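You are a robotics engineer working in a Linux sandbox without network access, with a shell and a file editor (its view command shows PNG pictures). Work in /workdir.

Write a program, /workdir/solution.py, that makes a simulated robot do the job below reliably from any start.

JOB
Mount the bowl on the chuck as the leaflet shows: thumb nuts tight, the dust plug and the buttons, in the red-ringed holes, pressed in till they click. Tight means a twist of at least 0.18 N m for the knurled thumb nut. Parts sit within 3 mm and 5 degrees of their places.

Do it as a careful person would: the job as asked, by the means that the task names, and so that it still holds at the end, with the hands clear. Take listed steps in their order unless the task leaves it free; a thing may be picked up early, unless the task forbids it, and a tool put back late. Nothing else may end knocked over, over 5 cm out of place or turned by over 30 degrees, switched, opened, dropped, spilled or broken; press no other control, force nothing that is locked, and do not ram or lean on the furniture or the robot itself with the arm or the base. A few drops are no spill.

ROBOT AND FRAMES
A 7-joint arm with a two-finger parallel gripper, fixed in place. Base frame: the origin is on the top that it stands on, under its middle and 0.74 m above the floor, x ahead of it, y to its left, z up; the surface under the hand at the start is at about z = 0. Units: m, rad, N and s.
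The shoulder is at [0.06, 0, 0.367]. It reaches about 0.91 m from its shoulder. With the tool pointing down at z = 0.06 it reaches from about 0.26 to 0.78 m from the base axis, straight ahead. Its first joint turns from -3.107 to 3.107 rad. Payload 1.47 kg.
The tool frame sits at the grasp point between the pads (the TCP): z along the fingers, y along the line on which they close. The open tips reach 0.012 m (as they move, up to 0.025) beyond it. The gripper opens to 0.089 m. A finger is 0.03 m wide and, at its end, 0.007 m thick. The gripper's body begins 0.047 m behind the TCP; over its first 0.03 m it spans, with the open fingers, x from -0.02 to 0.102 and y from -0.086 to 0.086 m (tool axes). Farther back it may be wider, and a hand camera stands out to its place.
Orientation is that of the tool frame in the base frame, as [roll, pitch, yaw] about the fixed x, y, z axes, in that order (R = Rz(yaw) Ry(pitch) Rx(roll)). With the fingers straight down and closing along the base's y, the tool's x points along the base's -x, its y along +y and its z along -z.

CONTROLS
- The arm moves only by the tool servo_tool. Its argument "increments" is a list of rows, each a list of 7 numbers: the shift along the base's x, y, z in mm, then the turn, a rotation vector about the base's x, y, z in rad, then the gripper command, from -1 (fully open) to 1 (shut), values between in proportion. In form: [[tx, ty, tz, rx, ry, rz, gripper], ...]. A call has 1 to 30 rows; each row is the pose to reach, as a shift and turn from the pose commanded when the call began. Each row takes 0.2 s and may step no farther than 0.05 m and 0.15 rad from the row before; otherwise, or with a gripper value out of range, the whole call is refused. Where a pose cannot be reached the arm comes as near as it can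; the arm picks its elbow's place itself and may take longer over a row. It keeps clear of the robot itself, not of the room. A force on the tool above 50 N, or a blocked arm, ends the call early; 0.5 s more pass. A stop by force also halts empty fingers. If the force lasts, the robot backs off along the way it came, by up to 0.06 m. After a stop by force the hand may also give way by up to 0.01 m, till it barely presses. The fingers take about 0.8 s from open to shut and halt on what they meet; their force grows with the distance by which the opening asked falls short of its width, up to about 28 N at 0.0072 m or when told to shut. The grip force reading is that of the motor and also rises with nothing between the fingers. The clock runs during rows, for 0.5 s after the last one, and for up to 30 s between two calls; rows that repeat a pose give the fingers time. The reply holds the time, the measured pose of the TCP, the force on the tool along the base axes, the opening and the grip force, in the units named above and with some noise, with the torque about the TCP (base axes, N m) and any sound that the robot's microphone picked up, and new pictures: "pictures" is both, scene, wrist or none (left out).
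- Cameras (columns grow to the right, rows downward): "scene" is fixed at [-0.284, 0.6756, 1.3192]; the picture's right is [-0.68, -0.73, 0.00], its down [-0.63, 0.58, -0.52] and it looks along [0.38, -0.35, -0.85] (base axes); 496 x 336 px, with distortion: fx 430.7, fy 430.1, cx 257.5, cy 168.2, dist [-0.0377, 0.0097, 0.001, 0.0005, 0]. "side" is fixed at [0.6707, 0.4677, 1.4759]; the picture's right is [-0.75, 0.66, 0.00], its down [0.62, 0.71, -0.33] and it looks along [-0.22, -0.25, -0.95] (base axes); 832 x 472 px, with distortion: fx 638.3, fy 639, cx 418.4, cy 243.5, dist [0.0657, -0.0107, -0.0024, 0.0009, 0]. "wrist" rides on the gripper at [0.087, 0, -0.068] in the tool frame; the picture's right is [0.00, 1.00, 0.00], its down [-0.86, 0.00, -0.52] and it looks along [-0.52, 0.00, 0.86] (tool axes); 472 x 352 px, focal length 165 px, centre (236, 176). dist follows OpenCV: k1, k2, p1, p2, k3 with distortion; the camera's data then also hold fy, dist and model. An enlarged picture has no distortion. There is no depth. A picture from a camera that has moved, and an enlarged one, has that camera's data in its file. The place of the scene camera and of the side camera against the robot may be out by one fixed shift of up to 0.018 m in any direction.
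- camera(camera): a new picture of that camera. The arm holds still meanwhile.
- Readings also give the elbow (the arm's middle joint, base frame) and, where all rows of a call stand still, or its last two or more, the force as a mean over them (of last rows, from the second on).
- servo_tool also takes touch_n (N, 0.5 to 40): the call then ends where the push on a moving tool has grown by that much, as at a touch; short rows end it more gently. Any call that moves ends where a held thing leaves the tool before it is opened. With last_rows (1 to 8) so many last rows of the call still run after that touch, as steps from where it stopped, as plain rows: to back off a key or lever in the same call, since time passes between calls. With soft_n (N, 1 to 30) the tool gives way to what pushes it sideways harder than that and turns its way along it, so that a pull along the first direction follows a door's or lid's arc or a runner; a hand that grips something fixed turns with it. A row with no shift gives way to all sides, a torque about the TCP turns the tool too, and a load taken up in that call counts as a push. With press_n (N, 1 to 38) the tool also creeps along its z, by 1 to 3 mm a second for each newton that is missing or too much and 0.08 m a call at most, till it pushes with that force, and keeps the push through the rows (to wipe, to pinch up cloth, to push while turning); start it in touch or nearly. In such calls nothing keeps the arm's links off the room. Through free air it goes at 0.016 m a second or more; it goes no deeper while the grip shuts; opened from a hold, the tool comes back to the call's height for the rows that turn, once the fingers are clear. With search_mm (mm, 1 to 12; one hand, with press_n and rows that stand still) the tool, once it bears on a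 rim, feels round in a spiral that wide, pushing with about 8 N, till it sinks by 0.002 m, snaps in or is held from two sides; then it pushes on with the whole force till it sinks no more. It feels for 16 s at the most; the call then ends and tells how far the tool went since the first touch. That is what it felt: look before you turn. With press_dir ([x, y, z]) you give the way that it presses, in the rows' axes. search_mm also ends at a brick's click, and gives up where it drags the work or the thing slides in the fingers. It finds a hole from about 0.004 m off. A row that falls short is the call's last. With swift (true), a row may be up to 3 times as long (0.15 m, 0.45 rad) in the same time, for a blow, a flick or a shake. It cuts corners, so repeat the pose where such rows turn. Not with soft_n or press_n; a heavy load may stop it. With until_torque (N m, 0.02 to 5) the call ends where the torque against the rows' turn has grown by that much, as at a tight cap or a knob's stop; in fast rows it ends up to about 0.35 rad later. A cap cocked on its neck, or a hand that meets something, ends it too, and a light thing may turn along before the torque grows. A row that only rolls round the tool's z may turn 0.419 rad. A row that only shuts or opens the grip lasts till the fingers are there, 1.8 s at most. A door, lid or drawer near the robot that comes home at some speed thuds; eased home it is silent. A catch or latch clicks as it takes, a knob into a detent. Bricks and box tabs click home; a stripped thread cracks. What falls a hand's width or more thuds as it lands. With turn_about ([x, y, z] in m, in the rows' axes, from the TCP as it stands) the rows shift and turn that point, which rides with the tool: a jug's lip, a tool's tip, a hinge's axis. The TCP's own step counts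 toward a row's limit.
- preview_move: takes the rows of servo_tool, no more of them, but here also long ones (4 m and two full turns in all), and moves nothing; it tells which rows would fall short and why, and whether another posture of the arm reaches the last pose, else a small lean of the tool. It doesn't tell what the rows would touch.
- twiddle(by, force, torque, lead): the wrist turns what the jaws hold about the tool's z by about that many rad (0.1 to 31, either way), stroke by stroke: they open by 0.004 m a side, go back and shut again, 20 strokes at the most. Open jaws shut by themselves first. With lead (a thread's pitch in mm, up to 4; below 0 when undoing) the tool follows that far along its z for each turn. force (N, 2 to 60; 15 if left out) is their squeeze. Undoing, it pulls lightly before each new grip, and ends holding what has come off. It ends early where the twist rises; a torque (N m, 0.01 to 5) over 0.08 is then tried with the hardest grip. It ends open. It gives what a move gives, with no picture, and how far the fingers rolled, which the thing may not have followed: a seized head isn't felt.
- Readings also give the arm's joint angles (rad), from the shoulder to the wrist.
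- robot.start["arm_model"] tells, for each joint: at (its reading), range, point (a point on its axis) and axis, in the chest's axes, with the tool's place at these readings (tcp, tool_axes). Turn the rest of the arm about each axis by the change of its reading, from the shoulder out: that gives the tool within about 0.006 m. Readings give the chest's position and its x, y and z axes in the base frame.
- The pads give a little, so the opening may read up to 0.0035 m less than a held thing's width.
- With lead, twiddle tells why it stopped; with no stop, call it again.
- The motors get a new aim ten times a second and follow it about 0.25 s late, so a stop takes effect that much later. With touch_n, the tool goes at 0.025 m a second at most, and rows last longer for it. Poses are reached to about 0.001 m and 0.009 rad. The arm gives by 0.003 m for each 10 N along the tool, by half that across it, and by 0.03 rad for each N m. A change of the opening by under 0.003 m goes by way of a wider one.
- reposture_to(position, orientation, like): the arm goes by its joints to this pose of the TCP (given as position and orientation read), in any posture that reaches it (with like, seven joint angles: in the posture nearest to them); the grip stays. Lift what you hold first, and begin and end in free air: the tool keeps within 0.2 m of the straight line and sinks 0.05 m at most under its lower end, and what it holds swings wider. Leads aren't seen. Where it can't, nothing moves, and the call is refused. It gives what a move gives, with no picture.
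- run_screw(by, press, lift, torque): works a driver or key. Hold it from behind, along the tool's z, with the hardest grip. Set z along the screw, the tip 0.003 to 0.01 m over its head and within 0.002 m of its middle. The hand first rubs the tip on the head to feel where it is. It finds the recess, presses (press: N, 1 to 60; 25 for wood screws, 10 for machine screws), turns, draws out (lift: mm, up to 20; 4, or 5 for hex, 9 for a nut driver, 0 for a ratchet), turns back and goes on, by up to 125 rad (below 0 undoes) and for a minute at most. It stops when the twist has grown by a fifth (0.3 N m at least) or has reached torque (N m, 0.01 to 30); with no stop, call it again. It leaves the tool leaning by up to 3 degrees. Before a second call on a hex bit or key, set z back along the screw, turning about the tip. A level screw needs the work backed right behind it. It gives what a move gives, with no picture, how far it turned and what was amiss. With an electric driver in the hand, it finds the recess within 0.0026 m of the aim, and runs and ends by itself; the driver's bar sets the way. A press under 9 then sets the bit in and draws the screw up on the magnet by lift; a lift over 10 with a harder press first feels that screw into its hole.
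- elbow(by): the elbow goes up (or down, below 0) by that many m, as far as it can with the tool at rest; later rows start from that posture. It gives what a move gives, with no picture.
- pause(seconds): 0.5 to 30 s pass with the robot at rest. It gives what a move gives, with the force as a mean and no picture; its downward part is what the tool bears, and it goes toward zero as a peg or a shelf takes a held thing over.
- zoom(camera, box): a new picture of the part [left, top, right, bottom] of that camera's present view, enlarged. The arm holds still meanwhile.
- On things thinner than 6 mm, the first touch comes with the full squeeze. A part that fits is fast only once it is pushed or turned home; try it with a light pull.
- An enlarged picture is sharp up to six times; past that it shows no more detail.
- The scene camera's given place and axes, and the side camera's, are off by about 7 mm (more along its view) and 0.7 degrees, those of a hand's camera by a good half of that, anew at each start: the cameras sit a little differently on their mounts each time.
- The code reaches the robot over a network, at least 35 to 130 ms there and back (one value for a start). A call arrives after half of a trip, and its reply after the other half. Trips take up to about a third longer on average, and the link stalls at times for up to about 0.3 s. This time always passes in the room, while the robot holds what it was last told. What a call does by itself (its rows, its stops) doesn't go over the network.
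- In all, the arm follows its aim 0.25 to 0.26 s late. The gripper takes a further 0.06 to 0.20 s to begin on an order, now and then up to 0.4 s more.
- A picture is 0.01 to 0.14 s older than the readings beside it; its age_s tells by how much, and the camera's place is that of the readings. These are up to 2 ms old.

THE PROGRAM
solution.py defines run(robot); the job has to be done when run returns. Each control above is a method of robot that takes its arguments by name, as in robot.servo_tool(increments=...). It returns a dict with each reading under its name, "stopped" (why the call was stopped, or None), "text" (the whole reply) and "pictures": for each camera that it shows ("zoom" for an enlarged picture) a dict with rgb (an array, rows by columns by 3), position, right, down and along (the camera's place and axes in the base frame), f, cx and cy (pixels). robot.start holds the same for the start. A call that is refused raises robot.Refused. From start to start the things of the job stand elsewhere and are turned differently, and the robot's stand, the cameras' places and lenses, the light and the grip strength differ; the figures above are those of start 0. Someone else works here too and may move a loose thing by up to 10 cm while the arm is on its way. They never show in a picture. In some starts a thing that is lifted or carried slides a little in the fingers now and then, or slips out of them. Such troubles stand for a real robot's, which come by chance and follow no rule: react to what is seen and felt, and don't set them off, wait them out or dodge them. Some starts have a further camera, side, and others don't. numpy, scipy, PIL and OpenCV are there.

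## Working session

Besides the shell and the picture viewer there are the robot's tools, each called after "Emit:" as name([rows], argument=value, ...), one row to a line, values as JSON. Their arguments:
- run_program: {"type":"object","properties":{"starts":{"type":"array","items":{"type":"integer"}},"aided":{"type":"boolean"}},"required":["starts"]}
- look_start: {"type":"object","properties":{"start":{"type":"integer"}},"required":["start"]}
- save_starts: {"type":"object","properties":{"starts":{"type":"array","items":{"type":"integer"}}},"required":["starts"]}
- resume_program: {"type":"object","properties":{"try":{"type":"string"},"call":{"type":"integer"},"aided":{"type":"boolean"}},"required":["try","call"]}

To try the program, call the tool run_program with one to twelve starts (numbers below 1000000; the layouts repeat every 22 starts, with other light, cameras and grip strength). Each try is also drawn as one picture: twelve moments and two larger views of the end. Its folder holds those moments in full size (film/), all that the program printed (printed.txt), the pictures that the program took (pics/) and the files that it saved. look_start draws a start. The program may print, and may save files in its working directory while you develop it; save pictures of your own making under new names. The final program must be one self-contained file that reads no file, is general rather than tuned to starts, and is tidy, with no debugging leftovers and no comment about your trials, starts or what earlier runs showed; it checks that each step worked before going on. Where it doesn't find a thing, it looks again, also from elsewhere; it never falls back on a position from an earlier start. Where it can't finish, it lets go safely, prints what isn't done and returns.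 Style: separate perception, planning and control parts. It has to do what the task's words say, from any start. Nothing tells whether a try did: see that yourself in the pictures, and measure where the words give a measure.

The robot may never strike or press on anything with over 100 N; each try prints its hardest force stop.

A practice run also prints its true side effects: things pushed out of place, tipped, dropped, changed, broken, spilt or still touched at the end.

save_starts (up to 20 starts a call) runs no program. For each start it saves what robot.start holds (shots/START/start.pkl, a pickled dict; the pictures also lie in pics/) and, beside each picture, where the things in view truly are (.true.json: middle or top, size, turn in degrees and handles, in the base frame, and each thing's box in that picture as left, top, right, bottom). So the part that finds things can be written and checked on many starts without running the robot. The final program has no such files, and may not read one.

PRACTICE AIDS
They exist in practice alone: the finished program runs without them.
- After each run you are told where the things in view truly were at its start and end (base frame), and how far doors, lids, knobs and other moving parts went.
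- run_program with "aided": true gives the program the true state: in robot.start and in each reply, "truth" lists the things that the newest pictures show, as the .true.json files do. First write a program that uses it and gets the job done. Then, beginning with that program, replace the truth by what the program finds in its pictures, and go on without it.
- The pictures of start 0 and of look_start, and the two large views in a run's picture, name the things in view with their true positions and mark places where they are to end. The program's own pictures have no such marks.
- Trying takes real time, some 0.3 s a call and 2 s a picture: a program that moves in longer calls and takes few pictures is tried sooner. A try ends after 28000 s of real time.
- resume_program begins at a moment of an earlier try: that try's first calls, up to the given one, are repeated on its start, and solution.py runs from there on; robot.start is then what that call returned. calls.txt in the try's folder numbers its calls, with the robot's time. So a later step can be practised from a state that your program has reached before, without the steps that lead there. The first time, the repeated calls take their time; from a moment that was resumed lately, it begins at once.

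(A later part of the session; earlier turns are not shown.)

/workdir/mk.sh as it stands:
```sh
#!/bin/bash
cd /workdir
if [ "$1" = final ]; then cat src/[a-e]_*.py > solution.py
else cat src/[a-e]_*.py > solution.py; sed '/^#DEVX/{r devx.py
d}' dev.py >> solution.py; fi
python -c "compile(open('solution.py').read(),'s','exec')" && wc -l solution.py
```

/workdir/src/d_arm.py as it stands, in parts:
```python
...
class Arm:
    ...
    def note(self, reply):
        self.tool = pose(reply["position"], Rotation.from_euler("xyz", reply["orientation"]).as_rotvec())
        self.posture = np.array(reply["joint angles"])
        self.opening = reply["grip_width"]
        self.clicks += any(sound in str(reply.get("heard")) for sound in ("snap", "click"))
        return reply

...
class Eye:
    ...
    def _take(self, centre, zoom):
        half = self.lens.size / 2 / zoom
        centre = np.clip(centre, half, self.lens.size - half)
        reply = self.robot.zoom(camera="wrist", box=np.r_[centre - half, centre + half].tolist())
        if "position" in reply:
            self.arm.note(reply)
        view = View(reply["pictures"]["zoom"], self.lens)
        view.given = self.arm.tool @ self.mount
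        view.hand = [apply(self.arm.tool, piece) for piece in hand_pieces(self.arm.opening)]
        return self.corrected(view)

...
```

```bash
cd /workdir && cat src/c_plan.py src/c_plan2.py
```

```text
# =============================================================================
# Planning: postures, clearances, routes and grasps
# =============================================================================

class Chain:
    """Forward and inverse kinematics of the arm, for many postures at once."""

    ROLL_JOINTS = [0, 2, 4, 6]

    def __init__(self, start):
        model, chest = start["arm_model"], np.array(start["chest position"])
        self.low, self.high = np.array(model["range"]).T
        self._describe(np.array(model["axis"]), np.array(model["point"]) + chest)
        tool = shift(*(model["tcp"] + chest))
        tool[:3, :3] = Rotation.from_matrix(np.array(model["tool_axes"]).T).as_matrix()
        upright = self.links(-np.array([model["at"]]))[0]
        self._describe(np.einsum("jab,jb->ja", upright[:, :3, :3], self.axes),
                       np.array([apply(link, point) for link, point in zip(upright, self.points)]))
        self.tool = upright[-1] @ tool

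    def _describe(self, axes, points):
        self.axes, self.points = axes / np.linalg.norm(axes, axis=1, keepdims=True), points
        self.cross = np.cross(np.eye(3), self.axes[:, None])

    def links(self, postures):
        """The motion of each link away from the upright posture: (postures, 7, 4, 4)."""
        angle = postures[:, :, None, None]
        turn = np.eye(3) + np.sin(angle) * self.cross + (1 - np.cos(angle)) * (self.cross @ self.cross)
        motion = np.zeros((len(postures), 7, 4, 4))
        motion[..., :3, :3], motion[..., 3, 3] = turn, 1
        motion[..., :3, 3] = self.points - np.einsum("njab,jb->nja", turn, self.points)
        for joint in range(1, 7):
            motion[:, joint] = motion[:, joint - 1] @ motion[:, joint]
        return motion

    def tool_poses(self, postures):
        return self.links(np.atleast_2d(postures))[:, -1] @ self.tool

    def solve(self, goals, seeds):
        """The postures next to the seeds that reach the goal poses, and which of them do."""
        postures = np.array(seeds, float)
        goals = np.broadcast_to(goals, (len(postures), 4, 4))
        busy = np.arange(len(postures))
        for _ in range(45):
            links = self.links(postures[busy])
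            tool = links[:, -1] @ self.tool
            turn = Rotation.from_matrix(goals[busy, :3, :3] @ tool[:, :3, :3].transpose(0, 2, 1))
            error = np.hstack([goals[busy, :3, 3] - tool[:, :3, 3], 0.3 * turn.as_rotvec()])
            axes = np.einsum("njab,jb->nja", links[..., :3, :3], self.axes)
            points = np.einsum("njab,jb->nja", links[..., :3, :3], self.points) + links[..., :3, 3]
            jacobian = np.concatenate([np.cross(axes, tool[:, None, :3, 3] - points), 0.3 * axes], -1)
            gram = jacobian.transpose(0, 2, 1) @ jacobian + 2e-4 * np.eye(6)
            step = (jacobian @ np.linalg.solve(gram, error[..., None]))[..., 0]
            postures[busy] += step / np.maximum(1, np.abs(step).max(1, keepdims=True) / 0.5)
            busy = busy[np.abs(error).max(1) > 2e-4]
            if not len(busy):
                break
        reached = np.ones(len(postures), bool)
        reached[busy] = False
        return postures, reached

    def room_to_limits(self, postures):
        return np.minimum(postures - self.low, self.high - postures).min(-1)

    def postures_for(self, goals, unusual):
        """Postures within the joint ranges that reach the goals, and the goal of each.

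        The usual posture has the elbow over the line to the hand and the wrist not turned over."""
        each = 48 if unusual else 1
        owners = np.repeat(np.arange(len(goals)), each)
        goals = np.asarray(goals)[owners]
        wrist = (goals[:, :2, 3] - 0.25 * goals[:, :2, 2] - ARM_FOOT).T
        lean = 2.2 * (np.linalg.norm(wrist, axis=0) - 0.4)
        seeds = np.zeros((len(goals), 7))
        seeds[:, 0], seeds[:, 1], seeds[:, 3], seeds[:, 5] = bearing(wrist), lean, 2 - np.maximum(lean, 0), 1
        if unusual:
            seeds += np.random.default_rng(0).uniform(-1, 1, seeds.shape) * (1.6, 1.0, 1.5, 0.5, 3.1, 0, 0)
            seeds[:, 5] = np.cos(seeds[:, 4])
        offset = self.tool_poses(seeds)[:, :3, :3].transpose(0, 2, 1) @ goals[:, :3, :3]
        seeds[:, 6] = np.arctan2(offset[:, 1, 0] - offset[:, 0, 1], offset[:, 0, 0] + offset[:, 1, 1])
        postures, reached = self.solve(goals, seeds)
        postures[:, self.ROLL_JOINTS] = wrap(postures[:, self.ROLL_JOINTS])
        keep = reached & (self.room_to_limits(postures) > 0.06) & (np.abs(postures[:, 2]) < 2)
        return postures[keep], owners[keep]


def carried(tools, balls):
    """The centres of balls that ride on the tool, for each of its poses."""
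    return balls[:, :3] @ tools[:, :3, :3].transpose(0, 2, 1) + tools[:, None, :3, 3]


def lowest(tools, balls):
    return (carried(tools, balls)[..., 2] - balls[:, 3]).min(1)


class Space:
    """The solids of the room, and the room that they leave to the hand and the arm."""

    FAR = 0.03

    def __init__(self, chain, solids, walls):
        self.chain, self.solids, self.walls = chain, solids, walls
        self.links = ARM_BALLS[:, 0].astype(int)

    def _gaps(self, centres, radii, solids):
        """Per row of balls, the least distance to the solids and the walls, up to FAR."""
        gaps = np.full(len(centres), self.FAR)
        middle = centres.mean(1)
        extent = (np.sqrt(((centres - middle[:, None]) ** 2) @ np.ones(3)) + radii).max(1) + self.FAR
        bottom = (centres[..., 2] - radii).min(1) - self.FAR
        for solid in solids:
            near = np.nonzero((solid.distance(middle) < extent) & (solid.top > bottom))[0]
            if len(near):
                gaps[near] = np.minimum(gaps[near], (solid.distance(centres[near]) - radii).min(1))
        for normal, offset in self.walls:
            gaps = np.minimum(gaps, (offset - centres[..., :2] @ normal - radii).min(1))
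        return gaps

    def hand_gaps(self, tools, balls):
        """Clearance of balls that ride on the tool from all but the table."""
        return self._gaps(carried(tools, balls), balls[:, 3], self.solids + STAND)

    def arm_gaps(self, postures, balls):
        """Clearance of the arm's links from the room, the stand and the arm itself."""
        links = self.chain.links(postures)
        motion, radii = links[:, self.links], ARM_BALLS[:, 4]
        centres = np.einsum("nkab,kb->nka", motion[..., :3, :3], ARM_BALLS[:, 1:4]) + motion[..., :3, 3]
        moving, inner, outer = self.links >= 1, self.links <= 1, self.links >= 4
        gaps = self._gaps(centres[:, moving], radii[moving] + 0.01, self.solids)
        gaps = np.minimum(gaps, self._gaps(centres[:, moving], radii[moving], STAND[:3] + STAND[4:]))
        gaps = np.minimum(gaps, self._gaps(centres[:, outer], radii[outer], STAND[3:4]))
        gaps = np.minimum(gaps, (centres[..., 2] - radii).min(1) - 0.005)
        tools, coarse = links[:, -1] @ self.chain.tool, balls[balls[:, 3] > 0]
        ends, sizes = np.concatenate([centres[:, outer], carried(tools, coarse)], 1), np.r_[radii[outer], coarse[:, 3]]
        apart = np.linalg.norm(ends[:, :, None] - centres[:, None, inner], axis=-1)
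        return np.minimum(gaps, (apart - sizes[:, None] - radii[inner]).min((1, 2)))

    def gaps(self, postures, balls):
        """Clearance of the whole robot, with what it holds."""
        tools = self.chain.tool_poses(postures)
        return np.min([self.hand_gaps(tools, balls), lowest(tools, balls), self.arm_gaps(postures, balls)], 0)


class Router:
    """Finds a way through joint space that keeps the robot clear and the hand low."""

    MARGIN = 0.022
    CEILING = 0.5
    LEVERS = np.array([0.6, 0.6, 0.45, 0.5, 0.3, 0.3, 0.13])

    def __init__(self, space, balls, start, goal):
        self.space, self.chain, self.balls = space, space.chain, balls
        self.ends = np.array([start, goal])
        self.end_gaps = space.gaps(self.ends, balls)

    @classmethod
    def length(cls, first, second):
        return np.linalg.norm((first - second) * cls.LEVERS, axis=-1)

    def is_free(self, first, second):
        """Whether the straight way keeps the margin, which may shrink to that of the route's ends."""
        postures = np.linspace(first, second, int(self.length(first, second) / 0.015) + 2)
        if self.chain.tool_poses(postures)[1:-1, 2, 3].max(initial=0) > self.CEILING:
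            return False
        asked = self.end_gaps - 0.002 + 0.1 * self.length(postures[:, None], self.ends)
        asked = np.minimum(self.MARGIN, asked.min(1))
        return all((self.space.gaps(postures[part], self.balls) >= asked[part]).all()
                   for part in (slice(None, None, -5), slice(None)))

    def find(self):
        """The postures to pass, the goal last; None where there is no way."""
        start, goal = self.ends
        if self.is_free(start, goal):
            return self._split([start, goal])
        drawn_in = [np.array([end[0], -0.45, 0, 2.5, 0, np.pi - 2.05, end[6]]) for end in self.ends]
        for middle, level in itertools.product(([], drawn_in), (0.16, 0.22, 0.3, 0.37)):
            tools = self.chain.tool_poses(self.ends)
            tools[:, 2, 3] = np.maximum(tools[:, 2, 3], level)
            raised, reached = self.chain.solve(tools, self.ends)
            usable = reached & (self.chain.room_to_limits(raised) > 0.02)
            first, last = np.where(usable[:, None], raised, self.ends)
            route = [start, first, *middle, last, goal]
            if all(self.is_free(*leg) for leg in zip(route, route[1:])):
                return self._split(self._shorten(route))
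        route = self._grow_trees()
        return route and self._split(self._shorten(route))

    def _shorten(self, route):
        if len(route) <= 2:
            return route
        ahead = next((i for i in range(len(route) - 1, 1, -1) if self.is_free(route[0], route[i])), 1)
        return [route[0]] + self._shorten(route[ahead:])

    def _split(self, route):
        """The route after its start, in legs on which the tool keeps near the straight line."""
        stops = []
        for first, second in zip(route, route[1:]):
            way = self.chain.tool_poses(np.linspace(first, second, 9))[:, :3, 3]
            stray = np.linalg.norm(way - np.linspace(way[0], way[-1], 9), axis=1).max()
            if stray > 0.12 or way[:, 2].min() < min(way[0, 2], way[-1, 2]) - 0.03:
                stops += self._split([first, (first + second) / 2, second])
            else:
                stops.append(second)
        return stops

    def _grow_trees(self):
        """Grows random trees from both ends till they meet."""
        random = np.random.default_rng(0)
        trees = [[[end]] for end in self.ends]
        for attempt in range(700):
            own, other = trees[attempt % 2], trees[1 - attempt % 2]
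            aim = self.ends[0] + random.random() * (self.ends[1] - self.ends[0])
            aim = aim + random.normal(0, 0.3 + attempt / 700, 7)
            aim = np.clip(aim, self.chain.low + 0.06, self.chain.high - 0.06)
            branch = min(own, key=lambda path: self.length(path[-1], aim))
            aim = branch[-1] + (aim - branch[-1]) * min(1, 0.25 / self.length(branch[-1], aim))
            if self.is_free(branch[-1], aim):
                own.append(branch + [aim])
                meeting = min(other, key=lambda path: self.length(path[-1], aim))
                if self.is_free(aim, meeting[-1]):
                    route = own[-1] + meeting[::-1]
                    return route if attempt % 2 == 0 else route[::-1]
        return None


TIP_CLEARANCE = 0.0025
TONGUE_SITE = shift(0.0415 - JAW_AT)
WING_WIDTH = 0.061
WING_SITES = [shift(0.0905 - JAW_AT, y) @ spin(turn) for y in (-0.033, 0.033) for turn in (np.pi / 2, -np.pi / 2)]


@dataclass(eq=False)
class Hold:
    """A way to hold a part: the tool's pose in the part's frame, and what the part can do from there."""

    kind: Kind
    tool: np.ndarray
    width: float
    cost: float
    ends: str = "seated"          # or the stance in which it is put back on the table

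    def balls(self):
        """Balls that cover the shut hand and the part, in the tool frame."""
        points = np.vstack([piece[::4 if self.kind.is_round else 1] for piece in self.kind.pieces])
        points = apply(np.linalg.inv(self.tool), np.vstack([points, (points + np.roll(points, 2, 0)) / 2]))
        return np.vstack([hand_balls(self.width), np.c_[points, np.full(len(points), 0.0005)]])


def holding_pose(kind, width, lean, rests):
    """The tool's pose in a part's frame, as deep as leaves the fingertips clear of what the part rests on.

    Rests, the present one first, count in quarter turns from upright: 1 and -1 are lying, 2 is inverted."""
    turned, tip = tool_down(0, lean), tip_reach(width)
    corners = apply(turned, [(-PAD_HALF_WIDTH, 0, tip), (PAD_HALF_WIDTH, 0, tip)])
    tilt = wrap(lean - rests[0] * np.pi / 2)
    pinch = apply(turned, (-0.008 * np.clip(tilt / 0.6, -1, 1) * kind.is_round, 0, tip - 0.008))
    x, z = -pinch[0], kind.pieces[-1][:, 2].mean() - pinch[2]
    if 0 in rests:
        z = (TIP_CLEARANCE if any(rests) else kind.tips_at) - corners[:, 2].min()
    if 2 in rests:
        z = kind.height - TIP_CLEARANCE - corners[:, 2].max()
    for side in {1, -1} & set(rests):
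        x = side * (kind.radius - TIP_CLEARANCE - (side * corners[:, 0]).max())
    return shift(x, 0, z) @ turned


def holds_to_mount(kind):
    """Holds on an upright part with which it can go to its seat. A jaw is held by its tongue."""
    sites = [(TONGUE_SITE, 0), (TONGUE_SITE @ spin(np.pi), 1.5)] if kind is JAW else [(shift(), 0)]
    return [Hold(kind, site @ holding_pose(kind, kind.width, lean, [0]), kind.width, cost + 2 * abs(lean))
            for site, cost in sites for lean in kind.leans]


def holds_to_turn(kind, stance):
    """Holds with which a fallen part can be put down a quarter turn nearer to upright."""
    if stance == "upright":
        return []
    ends, steep, flat = ("upright", [1, 0], [-1, 0]) if stance == "lying" else ("lying", [2, 1], [2, -1])
    return [Hold(kind, holding_pose(kind, kind.width, tilt + rest * np.pi / 2, rests), kind.width, cost, ends)
            for tilt in (-0.27, -0.35) for rests, rest, cost in ((steep, steep[0], 0), (flat, flat[1], 1.5))]


def holds_to_move(kind, stance):
    """Holds with which a part can be put elsewhere on the table as it stands."""
    if kind is JAW:
        return [replace(hold, cost=4 + hold.cost / 3, ends=stance) for hold in holds_to_mount(kind)] + [
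            Hold(kind, site @ holding_pose(kind, WING_WIDTH, lean, [0]), WING_WIDTH, 5 + 2 * abs(lean), stance)
            for site in WING_SITES for lean in (0, 0.25, -0.25)]
    holds = []
    for rest in {"upright": [0], "lying": [1, -1], "inverted": [2]}[stance]:
        for tilt in (-0.3, 0, 0.25, 0.5, 0.7, 0.9, 1.05, 1.2):
            tool = holding_pose(kind, kind.width, tilt + rest * np.pi / 2, [rest])
            for off in (0, 0.008, -0.008) if abs(tilt) < 0.4 and kind.topples else (0,):
                aside = shift(z=off) if stance == "lying" else shift(off)
                holds.append(Hold(kind, aside @ tool, kind.width, 4 + abs(tilt) + 60 * abs(off), stance))
    if stance == "lying":
        middle = apply(kind.rest(stance), (0, 0, kind.height / 2))
        endwise = shift(middle[0], 0, tip_reach(kind.height) + TIP_CLEARANCE) @ tool_down(np.pi / 2)
        holds.append(Hold(kind, np.linalg.inv(kind.rest(stance)) @ endwise, kind.height, 6, stance))
    return holds


@dataclass(eq=False)
class Way:
    """Poses that the tool passes in straight lines: in from free air, to the goal in the middle, and out again."""

    poses: np.ndarray
    cost: float
    hold: Hold = None
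    opening: float = FULL_OPENING
    thing: Thing = None           # the part as it stands at the goal
    posture: np.ndarray = None    # at the first pose


def aimed_at(target, heading, tilt, ray, distance):
    """The tool's pose at which its camera sees the target so far off, `ray` away from the fingers' direction."""
    sight = distance * np.array([-np.sin(ray), 0, np.cos(ray)])
    return shift(*target) @ tool_down(heading, tilt) @ shift(*-(CAMERA_ON_TOOL + sight))


class Planner:
    """Chooses viewpoints, holds and ways that keep the robot clear of the scene."""

    FLOOR = 0.075                 # routes stay above this, as loose things may have been moved
    HOVER, HOVER_ON_CHUCK = 0.10, 0.145

    def __init__(self, chain, scene):
        self.chain, self.scene = chain, scene

    def space(self, without=None, floor=False):
        solids = self.scene.solids(without) + [cylinder(shift(), 1.5, 0, self.FLOOR)] * floor
        return Space(self.chain, solids, self.scene.table.walls())

    def route(self, start, goal, balls):
        return Router(self.space(floor=True), balls, start, goal).find()

    def followable(self, ways, posture, balls, without=None):
        """The ways that the arm can follow, each with a posture to begin in; the best first."""
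        if not ways:
            return []
        space, ways = self.space(without), sorted(ways, key=lambda way: way.cost)
        poses = np.array([way.poses for way in ways])
        usual, unusual = self.chain.postures_for(poses[:, 0], False), self.chain.postures_for(poses[:40, 0], True)
        near, reached = self.chain.solve(poses[:40, 0], np.tile(posture, (len(poses[:40]), 1)))
        firsts = np.vstack([usual[0], unusual[0], near[reached]])
        owners = np.concatenate([usual[1], unusual[1], np.nonzero(reached)[0]])
        if not len(firsts):
            return []
        postures, gaps, room = firsts, np.inf, np.inf
        for step in range(poses.shape[1]):
            postures, reached = self.chain.solve(poses[owners, step], postures)
            gaps = np.minimum(gaps, np.where(reached, space.arm_gaps(postures, balls), -1))
            room = np.minimum(room, np.minimum(self.chain.room_to_limits(postures), postures[:, 3] - 0.45))
        costs = np.array([way.cost for way in ways])[owners] + 0.6 * Router.length(firsts, posture)
        costs += 50 * np.maximum(0.025 - gaps, 0) + 4 * np.maximum(0.3 - room, 0)
        costs += 0.5 * np.abs(firsts[:, 2]) + 0.3 * np.abs(firsts[:, 4])
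        wrist_room = np.array([0.0 if way.hold is None or way.hold.kind is not NUT or way.hold.ends != "seated"
                               else 1.0 for way in ways])[owners]
        costs += wrist_room * 2 * np.maximum(np.abs(firsts[:, 6]) - 1.2, 0)
        order = [index for index in np.argsort(costs) if gaps[index] > 0.003 and room[index] > 0.06]
        return [replace(ways[owners[index]], cost=costs[index], posture=firsts[index]) for index in order]

    def viewpoints(self, target, distance, posture, without=None, unlike=None):
        """Poses from which the hand camera sees a point: from above, or from another side than `unlike`."""
        choices = np.array(list(itertools.product(
            np.radians(np.arange(0, 360, 24)), (0, 0.35, 0.7, 1.0), (0.03, 0.5), distance + np.array([0, 0.08, 0.2]))))
        tools = np.array([aimed_at(target, *choice) for choice in choices])
        _, tilts, rays, distances = choices.T
        sights = (target - (tools @ np.r_[CAMERA_ON_TOOL, 1])[:, :3]) / distances[:, None]
        costs = 5 * (distances - distance) + 0.3 * tilts + np.abs(tilts - rays) * (1.5 if unlike is None else 0.3)
        if unlike is not None:
            costs += 6 * np.maximum(0.55 - np.arccos(np.clip(sights @ unlike, -1, 1)), 0)
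        along = np.linspace(0.02, distance, 20)
        lines = target - along[:, None] * sights[:, None]
        beside = np.min([solid.distance(lines) for solid in self.scene.solids(without) + STAND], (0, 2))
        costs += 150 * np.maximum(0.02 - beside, 0)
        balls = hand_balls(FULL_OPENING)
        gaps = self.space(floor=True).hand_gaps(tools, balls)
        ways = [Way(tool[None], cost) for tool, cost, gap, free in zip(tools, costs, gaps, beside)
                if gap > 0.015 and free > 0]
        return self.followable(ways, posture, balls)

    def _legs(self, space, goals, balls, sidesteps, height):
        """For each goal, the roomiest way up to free air by one of the sidesteps.

        Gives the ways' poses, their room at the goal and at their tightest, and their costs."""
        options = []
        for sidestep in sidesteps:
            near, hover = goals.copy(), goals.copy()
            near[:, :3, 3] += sidestep
            hover[:, :3, 3] = near[:, :3, 3] + np.maximum(height - lowest(near, balls), 0.005)[:, None] * UP
            passed = np.concatenate([np.linspace(goals, near, 7), np.linspace(near, hover, 6)[1:]])
            gaps = space.hand_gaps(passed.reshape(-1, 4, 4), balls).reshape(len(passed), -1)
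            costs = 200 * np.maximum(0.012 - gaps.min(0), 0) + 10 * np.linalg.norm((near - goals)[:, :2, 3], axis=1)
            options.append((np.stack([goals, near, hover], 1), gaps[0], gaps.min(0), costs))
        best = np.argmin([costs for *_, costs in options], 0), np.arange(len(goals))
        return [np.array(column)[best] for column in zip(*options)]

    def _ways(self, thing, hold, purpose):
        """The ways to a part's place with this hold: to "take" it, to "leave" it there, or to "seat" it."""
        space = self.space(thing)
        turns = [0] if not thing.kind.is_round else [0, np.pi] if thing.stance == "lying" else np.radians(np.arange(0, 360, 15))
        goals = np.array([thing.frame @ spin(turn) @ hold.tool for turn in turns])
        hand = hand_balls(hold.width + 0.007)
        goals = goals[(space.hand_gaps(goals, hand) > 0.001) & (lowest(goals, hand[hand[:, 3] > 0]) > 0.003)
                      & (goals[:, 2, 2] < -0.2)]
        if not len(goals):
            return []
        outward = np.r_[polar(1, bearing(thing.spot[:2, 3])), 0.3]
        backs = (0.04, 0.08) if purpose == "take" else ()
        height = self.HOVER_ON_CHUCK if purpose == "seat" else self.HOVER
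        loaded, at_goal, tightest, loaded_costs = self._legs(
            space, goals, hold.balls(), [0.04 * UP] + [back * outward for back in backs], height)
        can_carry = tightest > np.minimum(at_goal, 0.002) - 0.001
        if purpose == "seat":
            loaded_costs, can_carry = 0, True
        ways = {}
        for spare, narrow in ((0.016, 0.0), (0.007, 0.7)):
            opening = hold.width + spare
            empty, _, tightest, costs = self._legs(
                space, goals, hand_balls(opening), [0.04 * UP] + [-back * goals[:, :3, 2] for back in backs], height)
            costs += hold.cost + narrow + 0.3 * loaded_costs
            inward, away = (empty, loaded) if purpose == "take" else (loaded, empty)
            for index in np.nonzero((tightest > 0.001) & can_carry)[0]:
                if index not in ways or costs[index] < ways[index].cost:
                    ways[index] = Way(np.concatenate([inward[index, :0:-1], away[index]]), costs[index], hold, opening, thing)
        return list(ways.values())

    def _best_ways(self, things, holds, purpose, posture):
        ways = [way for thing in things for hold in holds for way in self._ways(thing, hold, purpose)]
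        return self.followable(ways, posture, hand_balls(holds[0].width + 0.016), things[0]) if ways else []

    def free_spots(self, thing):
        """Places in easy reach with much room round them, the best first and well apart."""
        points = self.scene.table.points[::4, ::4].reshape(-1, 3)
        radius = np.linalg.norm(points[:, :2] - ARM_FOOT, axis=1)
        usable = (self.scene.table.inside(points) > 0.12) & (radius > 0.3) & (radius < 0.68)
        points, radius = points[usable], radius[usable]
        room = np.min([solid.distance(points + 0.01 * UP) for solid in self.scene.solids(thing) + STAND], 0)
        room -= thing.kind.radius
        costs = 30 * np.maximum(0.09 - room, 0) + 4 * np.abs(radius - 0.45)
        costs += np.linalg.norm(points - thing.spot[:3, 3], axis=1) + 10 * (room < 0.02)
        costs += 3 * (np.linalg.norm(points - thing.spot[:3, 3], axis=1) < 0.03) * (thing.failures > 0)
        spots = []
        for _ in range(4):
            spots.append(points[costs.argmin()])
            costs[np.linalg.norm(points - spots[-1], axis=1) < 0.09] = np.inf
        return spots

    def put_down(self, thing, hold, posture):
        """Ways to put a held part on a free spot of the table."""
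        turns = [0] if hold.kind.is_round and hold.ends != "lying" else np.radians(np.arange(-125, 126, 25))
        for spot in self.free_spots(thing):
            outward = shift(*spot) @ spin(bearing(spot[:2] - ARM_FOOT))
            places = [Thing(hold.kind, outward @ spin(turn), hold.ends) for turn in turns]
            ways = self._best_ways(places, [hold], "leave", posture)
            if ways:
                return ways
        return []

    def seat(self, seat, holds, posture):
        return self._best_ways([seat], holds, "seat", posture)

    def take(self, thing, seat, posture):
        """Ways to take a part: straight to its seat if that is easy, else to stand better on the table."""
        holds = holds_to_turn(thing.kind, thing.stance)
        if seat is not None and thing.stance == "upright":
            costs = {}
            for way in self.seat(seat, holds_to_mount(thing.kind), posture):
                costs.setdefault(way.hold, way.cost)
            holds = [replace(hold, cost=cost - min(costs.values())) for hold, cost in costs.items()]
        ways = self._best_ways([thing], holds, "take", posture)
        if not ways or (ways[0].cost > 5 and not thing.moves):
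            ways += self._best_ways([thing], holds_to_move(thing.kind, thing.stance), "take", posture)
        return sorted(ways, key=lambda way: way.cost)
```

```bash
cd /workdir && cat dev.py devx.py lg.sh pics.py t14.py t16.py
```

```text
# ---- development wrapper (not part of the final program) ----
import pickle, time, traceback, os
np.set_printoptions(precision=4, suppress=True, linewidth=200)
LOG = []; DATA = []; N = [0]; CUR = {}
def log(*a):
    LOG.append(' '.join(map(str, a)))
def say(*a):
    log('!!', *a); print('[%d]' % N[0], *a)
SKIP = {"joints allow a turn about the tool's z of",'text','pictures','truth','elbow','chest position','chest axes','joint angles','clock','position','orientation','force','moment','grip_width','grip_force','stopped','mean force'}
class Spy:
    def __init__(s, robot): s.r = robot; s.start = robot.start; s.Refused = robot.Refused
    def __getattr__(s, name):
        def call(**k):
            N[0] += 1
            try: r = getattr(s.r, name)(**k)
            except s.r.Refused as e:
                log('REFUSED', name, str(e)[:150]); N[0] -= 1; raise
            if 'truth' in r: CUR['truth'] = r['truth']
            if name == 'zoom': CUR['pic'] = r['pictures']['zoom']; log(N[0], 'zoom', np.round(k['box']), r.get('position')); return r
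            if 'position' not in r: log(N[0], name, r['text'][:300]); return r
            opts = {a: b for a, b in k.items() if a not in ('increments', 'position', 'orientation', 'like')}
            if name == 'servo_tool': opts = (len(k['increments']), np.round(k['increments'][-1][:3], 1).tolist(), round(k['increments'][-1][6], 2), opts)
            if name == 'reposture_to':
                opts = np.round(k['like'], 2)
                if np.abs(np.array(r['joint angles']) - k['like']).max() > .15: log('   posture differs', np.round(r['joint angles'], 2))
            log(N[0], '%.0fs' % r['clock'], name, opts, '->', r['position'], 'F', r.get('mean force', r['force']), 'M', r['moment'], 'w %.1f g%.0f' % (r['grip_width'] * 1e3, r['grip_force']), (r['stopped'] or '')[:75], {a: b for a, b in r.items() if a not in SKIP and not a.startswith('stopped')} or '')
            return r
        return call
def traced(cls, name, show=lambda *a: ''):
    f = getattr(cls, name)
    def g(self, *a, **k):
        log('==', name, show(self, *a)); return f(self, *a, **k)
    setattr(cls, name, g)
D_ = lambda t: '%s %s %s' % (t.kind.name, t.stance, t.spot[:2, 3])
traced(Handler, 'inspect', lambda s, t: D_(t)); traced(Handler, 'take', lambda s, t, seat: D_(t)); traced(Handler, 'put_down', lambda s, t: s.hold.ends)
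traced(Handler, 'search', lambda s, k: k.name); traced(Job, 'fit', lambda s, t: D_(t)); traced(Job, 'mount', lambda s, t: t.kind.name)
_rec = Job.recover
def recover(self, thing, setback):
    say('setback:', setback, D_(thing) if thing else ''); return _rec(self, thing, setback)
Job.recover = recover
_trav = Handler.travel
def travel(self, ways):
    w = _trav(self, ways)
    if w is None: log('   no way')
    elif w.hold is not None:
        g = w.poses[2]; log('   way: ends', w.hold.ends, 'cost %.1f tilt %.2f open %.0f' % (w.cost, np.arccos(min(1, -g[2, 2])) * np.sign(g[2, 0]), 1e3 * (w.opening - w.hold.width)), 'goal', g[:3, 3])
    return w
Handler.travel = travel
#DEVX
def run(robot):
    t0 = time.time(); spy = Spy(robot)
    try:
        job = Job(spy); CUR['job'] = job; job.run(); say('done')
    except Stuck as e: say('STUCK', e)
    except Exception: say(traceback.format_exc()[-900:])
    finally:
        print('calls', N[0], 'real %.0fs' % (time.time() - t0), 'cpu %.0fs' % time.process_time())
        open('log.txt', 'w').write('\n'.join(LOG)); pickle.dump(DATA, open('data.pkl', 'wb'))
def keep(tag, job, *more):
    DATA.append(dict(tag=tag, pic=CUR['pic'], tool=job.arm.tool.copy(), opening=job.arm.opening, cam=job.eye.mount @ job.eye.seat,
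                     cast=job.eye.lens.cast, level=job.eye.lens.level, truth=CUR.get('truth'), call=N[0], more=more))
_slid = Handler.has_slid
def has_slid(self):
    k, before = self.hold.kind, self.hold.tool.copy(); r = _slid(self)
    keep('hand', self, k.name, before)
    if r:
        m, t = pose_gap(np.linalg.inv(before), np.linalg.inv(self.hold.tool)); log('   slid', k.name, np.round(m * 1e3, 1), 'pitch %.1f' % np.degrees(t[1]))
    return r
Handler.has_slid = has_slid
_mount = Job.mount
def mount(self, seat):
    if seat.kind is NUT and seat is not self.seats[5] and FEW_NUTS: return self.scene.mounted.append(seat)
    return _mount(self, seat)
Job.mount = mount
FEW_NUTS = True
_cov = coverage
def coverage(view, thing):
    c = _cov(view, thing); log('   coverage %.2f' % c); keep('seat', CUR['job'], thing.kind.name, thing.frame); return c
_rr = red_rings
def red_rings(view, jaw, leeway):
    r = _rr(view, jaw, leeway); log('   rings', [None if x is None else np.round(1e3 * (apply(np.linalg.inv(jaw), x) - h)[:2], 1) for x, h in zip(r, RED_HOLES)]); keep('rings', CUR['job'], jaw); return r
_pt = Job.press_top
def press_top(self, seat, force):
    e = _pt(self, seat, force); log('   top excess %.1f' % (e * 1e3)); return e
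Job.press_top = press_top
_ins = Job.insert
def insert(self, kind, goal):
    n = N[0]; ok = _ins(self, kind, goal); log('   insert', kind.name, ok, 'calls', N[0] - n, 'off', np.round(1e3 * (self.arm.tool - goal)[:3, 3], 1))
    if not ok: say('insert failed', kind.name)
    return ok
Job.insert = insert
#!/bin/bash
# lg.sh run from to [width]
awk -v a=$2 -v b=$3 '{ if ($1 ~ /^[0-9]+$/) n=$1; if (n>=a && n<=b) print }' runs/$1/log.txt | grep -v ' zoom ' | sed "s/servo_tool //; s/reposture_to/rep/; s/'touch_n': /t/; s/the force on the tool changed by as much as was asked.*the com/TOUCH/; s/stopped in row/row/; s/, {})/)/; s/'press_dir': \[0, 0, -1\], //; s/ M \[[^]]*\]//; s/, /,/g" | cut -c1-${4:-190}
import sys,glob,re
from dset import *
def zoomfiles(run):
    calls=[int(l.split()[0]) for l in open(f'runs/{run}/log.txt') if ' zoom ' in l[:12]]
    files=sorted(glob.glob(f'runs/{run}/pics/*_zoom.png'),key=lambda f:int(f.split('/')[-1].split('_')[0]))
    assert len(calls)==len(files),(len(calls),len(files))
    return dict(zip(calls,files))
if __name__=='__main__':
    Z=zoomfiles(sys.argv[1]); ims=[]
    for c in map(int,sys.argv[2:]):
        im=np.array(Image.open(Z[c]).convert('RGB')); cv2.putText(im,str(c),(5,22),0,.7,(0,255,0),2); ims.append(im)
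    sheet(ims,4,size=(378,282))
from pics import *
import json
def view(run,call,Z={}):
    if run not in Z: Z[run]=zoomfiles(run)
    f=Z[run][call]; p=json.load(open(f[:-4]+'.json')); p['rgb']=np.array(Image.open(f).convert('RGB'))
    s=json.load(open(f'runs/{run}/pics/000_wrist.json')); s['rgb']=np.array(Image.open(f'runs/{run}/pics/000_wrist.png').convert('RGB'))
    v=View(p,View(s)); d=pickle.load(open(f'runs/{run}/data.pkl','rb'))[0]; 
    v.frame=v.given@np.linalg.inv(np.linalg.inv(d['tool'])@View(d['pic']).given)@d['cam']; return v
if __name__=='__main__':
  for cs,g in (((272,275),(.634,-.332)),((375,379),(.634,-.332)),((398,402),(.634,-.332)),((318,321),(.16,.44))):
    vs=[view('021_start1',c) for c in cs]; t,m=measure(vs,Thing(NUT,shift(*g)),.015); print(cs,t.stance,t.spot[:2,3],np.degrees(bearing(t.spot[:,0])),m,[bare_share(v,t) for v in vs])
from t14 import *
def both(vs,g):
    t,m=measure(vs,g,.015); ms=[0,0]
    return t,m,ms
for cs,g in (((272,275),(.634,-.332)),((375,379),(.634,-.332)),((398,402),(.634,-.332)),((318,321),(.16,.44))):
    vs=[view('021_start1',c) for c in cs]; t,m=measure(vs,Thing(NUT,shift(*g)),.015); print(cs,t.stance,t.spot[:2,3],'%.0f'%np.degrees(bearing(t.spot[:,0])),'%.2f'%m)
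for s in sorted(SETS):
    D=full(s); G={}
    for t,v,*_ in D['P']:
        if 'nut' in t['name']: G.setdefault(tuple(t['centre'][:2]),[]).append(v)
    for c,vs in G.items():
        t,m,ms=both(vs,Thing(NUT,shift(*c))); rays=[(t.middle-v.position)/np.linalg.norm(t.middle-v.position) for v in vs]
        print(s,t.stance[:3],'%.2f d %+.3f e %.1f obl'%(m,ms[0]-ms[1],1e3*np.linalg.norm(t.middle[:2]-c)),np.round([np.arccos(-r[2]) for r in rays],2),end=' | ')
    print()
```

```bash
cd /workdir && python - <<'E'
import re
p='src/d_arm.py'; s=open(p).read()
s=s.replace('''        if "position" in reply:
            self.arm.note(reply)
''','')
open(p,'w').write(s)
E
./mk.sh
```

```text
1846 solution.py
```

Emit:
run_program(starts=[2,3,4,7,5,8], aided=true)

```text
start 2: the program ran to its end; ended at 1339 s after 716 calls; force stops 0; side effects: none; picture: runs/025_start2/film.png
truly, at the start (base frame, m): bowl jaw middle [0.227, 0.09, 0.005], turned -21.0 degrees; bowl jaw middle [0.212, 0.271, 0.005], turned -150.0 degrees; bowl jaw middle [0.389, 0.083, 0.005], turned -92.0 degrees; bowl jaw middle [0.401, 0.313, 0.005], turned -177.0 degrees; upturned cherry bowl middle [0.388, -0.52, 0.035], turned -85.0 degrees; red dust plug middle [0.385, -0.272, 0.02], turned 43.0 degrees; knurled thumb nut middle [0.42, -0.085, 0.009], turned 160.0 degrees; rubber button middle [0.258, -0.465, 0.015], turned -7.0 degrees; rubber button middle [0.188, -0.327, 0.015], turned 140.0 degrees; knurled thumb nut middle [0.457, -0.374, 0.009], turned -151.0 degrees; rubber button middle [0.375, -0.337, 0.015], turned -109.0 degrees; rubber button middle [0.215, -0.659, 0.015], turned -75.0 degrees; knurled thumb nut middle [0.521, -0.356, 0.009], turned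 76.0 degrees; rubber button middle [0.374, -0.404, 0.015], turned -78.0 degrees; rubber button middle [0.026, -0.457, 0.015], turned 10.0 degrees; knurled thumb nut middle [0.583, -0.424, 0.009], turned 139.0 degrees
truly, at the end (base frame, m): bowl jaw middle [0.28, -0.249, 0.093], turned -180.0 degrees; bowl jaw middle [0.281, -0.111, 0.093], turned -1.0 degrees; bowl jaw middle [0.349, -0.181, 0.093], turned -92.0 degrees; bowl jaw middle [0.211, -0.18, 0.093], turned 90.0 degrees; upturned cherry bowl middle [0.388, -0.52, 0.035], turned -85.0 degrees; red dust plug middle [0.28, -0.18, 0.088], turned 135.0 degrees; knurled thumb nut middle [0.28, -0.226, 0.107], turned 30.0 degrees; rubber button middle [0.363, -0.148, 0.105], turned 112.0 degrees; rubber button middle [-0.027, -0.362, 0.009], turned -74.0 degrees; knurled thumb nut middle [0.457, -0.374, 0.009], turned -151.0 degrees; rubber button middle [0.246, -0.263, 0.104], turned -94.0 degrees; rubber button middle [0.198, -0.147, 0.104], turned 59.0 degrees; knurled thumb nut middle [0.521, -0.356, 0.009], turned 76.0 degrees; rubber button middle [0.361, -0.215, 0.104], turned -64.0 degrees; rubber button middle [0.315, -0.099, 0.104], turned 69.0 degrees; knurled thumb nut middle [0.583, -0.424, 0.009], turned 139.0 degrees
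[78] setback: the fingers did not close on the dust plug as they should dust plug upright [ 0.3853 -0.2715]
[202] setback: the jaw is not in the fingers jaw upright [0.2116 0.271 ]
[347] setback: the button is not where it was button lying [-0.0222 -0.3608]
[481] setback: the button is not where it was button upright [ 0.7304 -0.1932]
[542] setback: the button is not where it was button lying [-0.0225 -0.3603]
[555] setback: the button is not where it was button lying [-0.0225 -0.3603]
[568] setback: the button is not where it was button lying [-0.0226 -0.3603]
[581] setback: the button is not where it was button lying [-0.0226 -0.3605]
[594] setback: the button is not where it was button lying [-0.0224 -0.3608]
[607] setback: the button is not where it was button lying [-0.0226 -0.3605]
[620] setback: the button is not where it was button lying [-0.0226 -0.3602]
[633] setback: the button is not where it was button lying [-0.0226 -0.3608]
[646] setback: the button is not where it was button lying [-0.0226 -0.3607]
[659] setback: the button is not where it was button lying [-0.0225 -0.3605]
[672] setback: the button is not where it was button lying [-0.0226 -0.3605]
[685] setback: the button is not where it was button lying [-0.0226 -0.3606]
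[698] setback: the button is not where it was button lying [-0.0226 -0.3604]
[711] setback: the button is not where it was button lying [-0.0227 -0.3605]
[715] STUCK a button could not be mounted
calls 715 real 1599s cpu 127s

start 3: the program ran to its end; ended at 1025 s after 508 calls; force stops 0; side effects: none; picture: runs/025_start3/film.png
truly, at the start (base frame, m): bowl jaw middle [0.124, 0.266, 0.005], turned -33.0 degrees; bowl jaw middle [0.157, 0.489, 0.005], turned -171.0 degrees; bowl jaw middle [0.395, 0.338, 0.005], turned 30.0 degrees; bowl jaw middle [0.462, 0.566, 0.005], turned 128.0 degrees; upturned cherry bowl middle [0.535, -0.318, 0.035], turned -5.0 degrees; red dust plug middle [0.402, -0.126, 0.02], turned 25.0 degrees; knurled thumb nut middle [0.35, -0.272, 0.009], turned 42.0 degrees; rubber button middle [0.334, -0.357, 0.015], turned -179.0 degrees; knurled thumb nut middle [0.536, -0.013, 0.009], turned -108.0 degrees; rubber button middle [0.294, -0.417, 0.015], turned 134.0 degrees; rubber button middle [0.493, -0.145, 0.015], turned 124.0 degrees; knurled thumb nut middle [0.411, -0.268, 0.009], turned -133.0 degrees; rubber button middle [0.486, 0.06, 0.015], turned 127.0 degrees; knurled thumb nut middle [0.614, -0.156, 0.009], turned 139.0 degrees; rubber button middle [0.37, -0.362, 0.015], turned 77.0 degrees; peg board middle [0.235, -0.23, 0.009], turned -90.0 degrees
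truly, at the end (base frame, m): bowl jaw middle [0.332, 0.139, 0.093], turned -2.0 degrees; bowl jaw middle [0.261, 0.072, 0.093], turned 88.0 degrees; bowl jaw middle [0.399, 0.07, 0.093], turned -89.0 degrees; bowl jaw middle [0.329, 0.001, 0.093], turned 178.0 degrees; upturned cherry bowl middle [0.328, 0.07, 0.133], turned 73.0 degrees; knurled thumb nut middle [0.35, -0.272, 0.009], turned 42.0 degrees; rubber button middle [0.248, 0.107, 0.104], turned -118.0 degrees; rubber button middle [0.298, 0.154, 0.104], turned 3.0 degrees; knurled thumb nut middle [0.376, 0.07, 0.107], turned 159.0 degrees; rubber button middle [0.362, -0.014, 0.105], turned -167.0 degrees; rubber button middle [0.413, 0.105, 0.104], turned 169.0 degrees; knurled thumb nut middle [0.411, -0.268, 0.009], turned -133.0 degrees; rubber button middle [0.294, -0.012, 0.105], turned -107.0 degrees; rubber button middle [0.413, 0.036, 0.104], turned 127.0 degrees; knurled thumb nut middle [0.614, -0.156, 0.009], turned 139.0 degrees; rubber button middle [0.367, 0.151, 0.104], turned -173.0 degrees
[294] setback: the fingers did not close on the button as they should button upright [ 0.1235 -0.2065]
[508] done
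calls 508 real 1342s cpu 84s

start 4: the program ran to its end; ended at 1068 s after 572 calls; force stops 0; side effects: none; picture: runs/025_start4/film.png
truly, at the start (base frame, m): bowl jaw middle [0.189, 0.222, 0.005], turned -91.0 degrees; bowl jaw middle [0.079, 0.43, 0.005], turned -43.0 degrees; bowl jaw middle [0.406, 0.259, 0.005], turned -137.0 degrees; bowl jaw middle [0.362, 0.437, 0.005], turned -91.0 degrees; upturned cherry bowl middle [0.42, -0.27, 0.035], turned -90.0 degrees; red dust plug middle [0.2, -0.414, 0.02], turned 121.0 degrees; knurled thumb nut middle [0.639, -0.235, 0.009], turned 152.0 degrees; rubber button middle [0.354, -0.128, 0.015], turned -177.0 degrees; rubber button middle [0.052, -0.25, 0.015], turned 88.0 degrees; knurled thumb nut middle [0.493, -0.026, 0.009], turned -97.0 degrees; rubber button middle [0.147, -0.088, 0.015], turned -26.0 degrees; rubber button middle [0.358, -0.083, 0.015], turned 32.0 degrees; knurled thumb nut middle [0.493, 0.036, 0.009], turned 50.0 degrees; rubber button middle [0.267, -0.403, 0.015], turned 90.0 degrees; rubber button middle [0.439, -0.024, 0.009], turned 40.0 degrees; knurled thumb nut middle [0.53, 0.144, 0.009], turned -64.0 degrees
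truly, at the end (base frame, m): bowl jaw middle [0.331, 0.139, 0.093], turned -1.0 degrees; bowl jaw middle [0.33, 0.001, 0.093], turned 179.0 degrees; bowl jaw middle [0.399, 0.07, 0.093], turned -90.0 degrees; bowl jaw middle [0.261, 0.07, 0.093], turned 91.0 degrees; upturned cherry bowl middle [0.33, 0.069, 0.133], turned -30.0 degrees; knurled thumb nut middle [0.639, -0.235, 0.009], turned 152.0 degrees; rubber button middle [0.297, 0.152, 0.104], turned -56.0 degrees; rubber button middle [0.248, 0.036, 0.104], turned -167.0 degrees; knurled thumb nut middle [0.493, -0.026, 0.009], turned -97.0 degrees; rubber button middle [0.363, -0.013, 0.104], turned 162.0 degrees; rubber button middle [0.413, 0.104, 0.104], turned 61.0 degrees; knurled thumb nut middle [0.376, 0.07, 0.107], turned -128.0 degrees; rubber button middle [0.296, -0.012, 0.104], turned -47.0 degrees; rubber button middle [0.412, 0.035, 0.104], turned -84.0 degrees; knurled thumb nut middle [0.53, 0.144, 0.009], turned -64.0 degrees; rubber button middle [0.365, 0.152, 0.104], turned 37.0 degrees
[431] setback: the button cannot be brought over its seat button upright [ 0.1465 -0.0887]
[571] done
calls 571 real 1307s cpu 92s

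start 7: the program ran to its end; ended at 1308 s after 673 calls; force stops 0; side effects: none; picture: runs/025_start7/film.png
truly, at the start (base frame, m): bowl jaw middle [0.178, 0.312, 0.005], turned 28.0 degrees; bowl jaw middle [0.158, 0.497, 0.005], turned 158.0 degrees; bowl jaw middle [0.365, 0.357, 0.005], turned -1.0 degrees; bowl jaw middle [0.456, 0.553, 0.005], turned -98.0 degrees; upturned cherry bowl middle [0.564, -0.326, 0.035], turned -117.0 degrees; red dust plug middle [0.216, -0.064, 0.013], turned 153.0 degrees; knurled thumb nut middle [0.451, 0.174, 0.009], turned 9.0 degrees; rubber button middle [0.065, -0.313, 0.015], turned 77.0 degrees; rubber button middle [0.396, -0.277, 0.015], turned 81.0 degrees; knurled thumb nut middle [0.465, -0.07, 0.009], turned 25.0 degrees; rubber button middle [0.435, -0.183, 0.015], turned -145.0 degrees; rubber button middle [0.213, -0.008, 0.015], turned -137.0 degrees; knurled thumb nut middle [0.387, 0.226, 0.009], turned -91.0 degrees; rubber button middle [0.137, -0.233, 0.015], turned -48.0 degrees; rubber button middle [0.36, -0.113, 0.015], turned 164.0 degrees; knurled thumb nut middle [0.548, 0.015, 0.009], turned 83.0 degrees
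truly, at the end (base frame, m): bowl jaw middle [0.33, 0.001, 0.093], turned -180.0 degrees; bowl jaw middle [0.331, 0.139, 0.093], turned -1.0 degrees; bowl jaw middle [0.399, 0.069, 0.093], turned -91.0 degrees; bowl jaw middle [0.261, 0.07, 0.093], turned 90.0 degrees; upturned cherry bowl middle [0.33, 0.071, 0.133], turned -42.0 degrees; red dust plug middle [0.33, 0.07, 0.088], turned -137.0 degrees; knurled thumb nut middle [0.56, -0.139, 0.009], turned -37.0 degrees; rubber button middle [0.248, 0.104, 0.104], turned -163.0 degrees; rubber button middle [0.412, 0.102, 0.105], turned 140.0 degrees; knurled thumb nut middle [0.33, 0.024, 0.107], turned -39.0 degrees; rubber button middle [0.364, -0.012, 0.104], turned -115.0 degrees; rubber button middle [0.248, 0.037, 0.104], turned -25.0 degrees; knurled thumb nut middle [0.42, 0.281, 0.009], turned -143.0 degrees; rubber button middle [0.365, 0.152, 0.104], turned 42.0 degrees; rubber button middle [0.296, -0.012, 0.104], turned -151.0 degrees; knurled thumb nut middle [0.548, 0.015, 0.009], turned 83.0 degrees
[172] setback: the fingers did not close on the dust plug as they should dust plug upright [-0.0207 -0.4392]
[325] setback: the thumb nut cannot be brought over its seat thumb nut upright [0.3873 0.2254]
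[457] setback: the button is not in the fingers button upright [ 0.3515 -0.2671]
[671] done
calls 671 real 1576s cpu 111s

start 5: the program ran to its end; ended at 1129 s after 650 calls; force stops 0; side effects: none; picture: runs/025_start5/film.png
truly, at the start (base frame, m): bowl jaw middle [0.241, 0.138, 0.005], turned -11.0 degrees; bowl jaw middle [0.096, 0.382, 0.005], turned 169.0 degrees; bowl jaw middle [0.453, 0.144, 0.005], turned 58.0 degrees; bowl jaw middle [0.382, 0.377, 0.005], turned -66.0 degrees; upturned cherry bowl middle [0.42, -0.37, 0.035], turned -90.0 degrees; red dust plug middle [0.107, -0.404, 0.02], turned -78.0 degrees; knurled thumb nut middle [0.507, -0.137, 0.009], turned -44.0 degrees; rubber button middle [0.486, -0.206, 0.015], turned 3.0 degrees; rubber button middle [0.229, -0.529, 0.015], turned -92.0 degrees; knurled thumb nut middle [0.371, -0.489, 0.009], turned -119.0 degrees; rubber button middle [0.5, -0.078, 0.015], turned -50.0 degrees; rubber button middle [0.436, -0.191, 0.015], turned -9.0 degrees; knurled thumb nut middle [0.454, -0.145, 0.009], turned -116.0 degrees; rubber button middle [0.312, -0.306, 0.009], turned -79.0 degrees; rubber button middle [0.277, -0.162, 0.009], turned -7.0 degrees; knurled thumb nut middle [0.554, -0.192, 0.009], turned -63.0 degrees
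truly, at the end (base frame, m): bowl jaw middle [0.33, -0.099, 0.093], turned 180.0 degrees; bowl jaw middle [0.261, -0.03, 0.093], turned 90.0 degrees; bowl jaw middle [0.399, -0.031, 0.093], turned -90.0 degrees; bowl jaw middle [0.33, 0.039, 0.093], turned -1.0 degrees; upturned cherry bowl middle [0.42, -0.37, 0.035], turned -90.0 degrees; red dust plug middle [0.33, -0.03, 0.088], turned 27.0 degrees; knurled thumb nut middle [0.507, -0.137, 0.009], turned -44.0 degrees; rubber button middle [0.412, -0.064, 0.105], turned 17.0 degrees; rubber button middle [0.248, 0.003, 0.104], turned -77.0 degrees; knurled thumb nut middle [0.371, -0.489, 0.009], turned -119.0 degrees; rubber button middle [0.456, -0.106, 0.009], turned -57.0 degrees; rubber button middle [0.364, -0.112, 0.104], turned -9.0 degrees; knurled thumb nut middle [0.33, -0.076, 0.107], turned -178.0 degrees; rubber button middle [0.413, 0.003, 0.105], turned 64.0 degrees; rubber button middle [0.296, -0.112, 0.104], turned -110.0 degrees; knurled thumb nut middle [0.554, -0.192, 0.009], turned -63.0 degrees
[333] setback: the fingers did not close on the button as they should button upright [ 0.5003 -0.0777]
[342] setback: the button cannot be reached button lying [ 0.4518 -0.109 ]
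[543] setback: the button cannot be reached button lying [ 0.4523 -0.1083]
[551] setback: the button cannot be reached button lying [ 0.4515 -0.109 ]
[559] setback: the button cannot be reached button lying [ 0.4516 -0.109 ]
[567] setback: the button cannot be reached button lying [ 0.4514 -0.1092]
[575] setback: the button cannot be reached button lying [ 0.4515 -0.109 ]
[583] setback: the button cannot be reached button lying [ 0.4514 -0.1089]
[591] setback: the button cannot be reached button lying [ 0.4517 -0.1088]
[599] setback: the button cannot be reached button lying [ 0.4512 -0.109 ]
[607] setback: the button cannot be reached button lying [ 0.4517 -0.1091]
[615] setback: the button cannot be reached button lying [ 0.4515 -0.1087]
[623] setback: the button cannot be reached button lying [ 0.4517 -0.1091]
[631] setback: the button cannot be reached button lying [ 0.4514 -0.1087]
[639] setback: the button cannot be reached button lying [ 0.4517 -0.1088]
[647] setback: the button cannot be reached button lying [ 0.4516 -0.1087]
[649] STUCK a button could not be mounted
calls 649 real 1368s cpu 122s

start 8: the program ran to its end; ended at 1238 s after 697 calls; force stops 0; side effects: none; picture: runs/025_start8/film.png
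truly, at the start (base frame, m): bowl jaw middle [0.282, 0.153, 0.005], turned 19.0 degrees; bowl jaw middle [0.211, 0.422, 0.005], turned 143.0 degrees; bowl jaw middle [0.473, 0.136, 0.005], turned -77.0 degrees; bowl jaw middle [0.42, 0.34, 0.005], turned 102.0 degrees; upturned cherry bowl middle [0.47, -0.488, 0.035], turned -46.0 degrees; red dust plug middle [0.225, -0.549, 0.02], turned -68.0 degrees; knurled thumb nut middle [0.479, -0.138, 0.009], turned -122.0 degrees; rubber button middle [0.254, -0.234, 0.015], turned 76.0 degrees; rubber button middle [0.35, -0.221, 0.015], turned 165.0 degrees; knurled thumb nut middle [0.329, -0.47, 0.009], turned 172.0 degrees; rubber button middle [0.595, -0.225, 0.015], turned -78.0 degrees; rubber button middle [0.105, -0.192, 0.015], turned -33.0 degrees; knurled thumb nut middle [0.637, -0.28, 0.009], turned 170.0 degrees; rubber button middle [0.589, -0.333, 0.015], turned 156.0 degrees; rubber button middle [0.062, -0.447, 0.015], turned 16.0 degrees; knurled thumb nut middle [0.55, -0.085, 0.009], turned 11.0 degrees
truly, at the end (base frame, m): bowl jaw middle [0.33, -0.149, 0.093], turned -180.0 degrees; bowl jaw middle [0.261, -0.081, 0.093], turned 91.0 degrees; bowl jaw middle [0.399, -0.081, 0.093], turned -91.0 degrees; bowl jaw middle [0.331, -0.011, 0.093], turned -1.0 degrees; upturned cherry bowl middle [0.47, -0.488, 0.035], turned -46.0 degrees; red dust plug middle [0.33, -0.08, 0.088], turned 20.0 degrees; knurled thumb nut middle [0.33, -0.126, 0.107], turned 160.0 degrees; rubber button middle [0.254, -0.234, 0.015], turned 76.0 degrees; rubber button middle [0.296, -0.163, 0.104], turned -150.0 degrees; knurled thumb nut middle [0.329, -0.47, 0.009], turned 172.0 degrees; rubber button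 middle [0.411, -0.114, 0.104], turned -77.0 degrees; rubber button middle [0.364, -0.163, 0.104], turned 12.0 degrees; knurled thumb nut middle [0.637, -0.28, 0.009], turned 170.0 degrees; rubber button middle [0.413, -0.048, 0.105], turned 169.0 degrees; rubber button middle [0.247, -0.047, 0.104], turned 90.0 degrees; knurled thumb nut middle [0.55, -0.085, 0.009], turned 11.0 degrees
[71] setback: the button is not where it was button inverted [ 0.2539 -0.2342]
[290] setback: the button is not where it was button upright [ 0.0931 -0.1907]
[455] setback: what was taken for a button is none button upright [ 0.7866 -0.0943]
[498] setback: the button is not where it was button inverted [ 0.2543 -0.2341]
[513] setback: the button is not where it was button inverted [ 0.2546 -0.2342]
[528] setback: the button is not where it was button inverted [ 0.2545 -0.2341]
[543] setback: the button is not where it was button inverted [ 0.2544 -0.2343]
[558] setback: the button is not where it was button inverted [ 0.255  -0.2344]
[573] setback: the button is not where it was button inverted [ 0.254  -0.2341]
[588] setback: the button is not where it was button inverted [ 0.2543 -0.2339]
[603] setback: the button is not where it was button inverted [ 0.2545 -0.2344]
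[618] setback: the button is not where it was button inverted [ 0.2545 -0.2342]
[633] setback: the button is not where it was button inverted [ 0.2544 -0.2342]
[648] setback: the button is not where it was button inverted [ 0.2543 -0.2341]
[663] setback: the button is not where it was button inverted [ 0.2546 -0.234 ]
[678] setback: the button is not where it was button inverted [ 0.2546 -0.234 ]
[693] setback: the button is not where it was button inverted [ 0.2545 -0.2343]
[697] STUCK a button could not be mounted
calls 697 real 1465s cpu 129s
```

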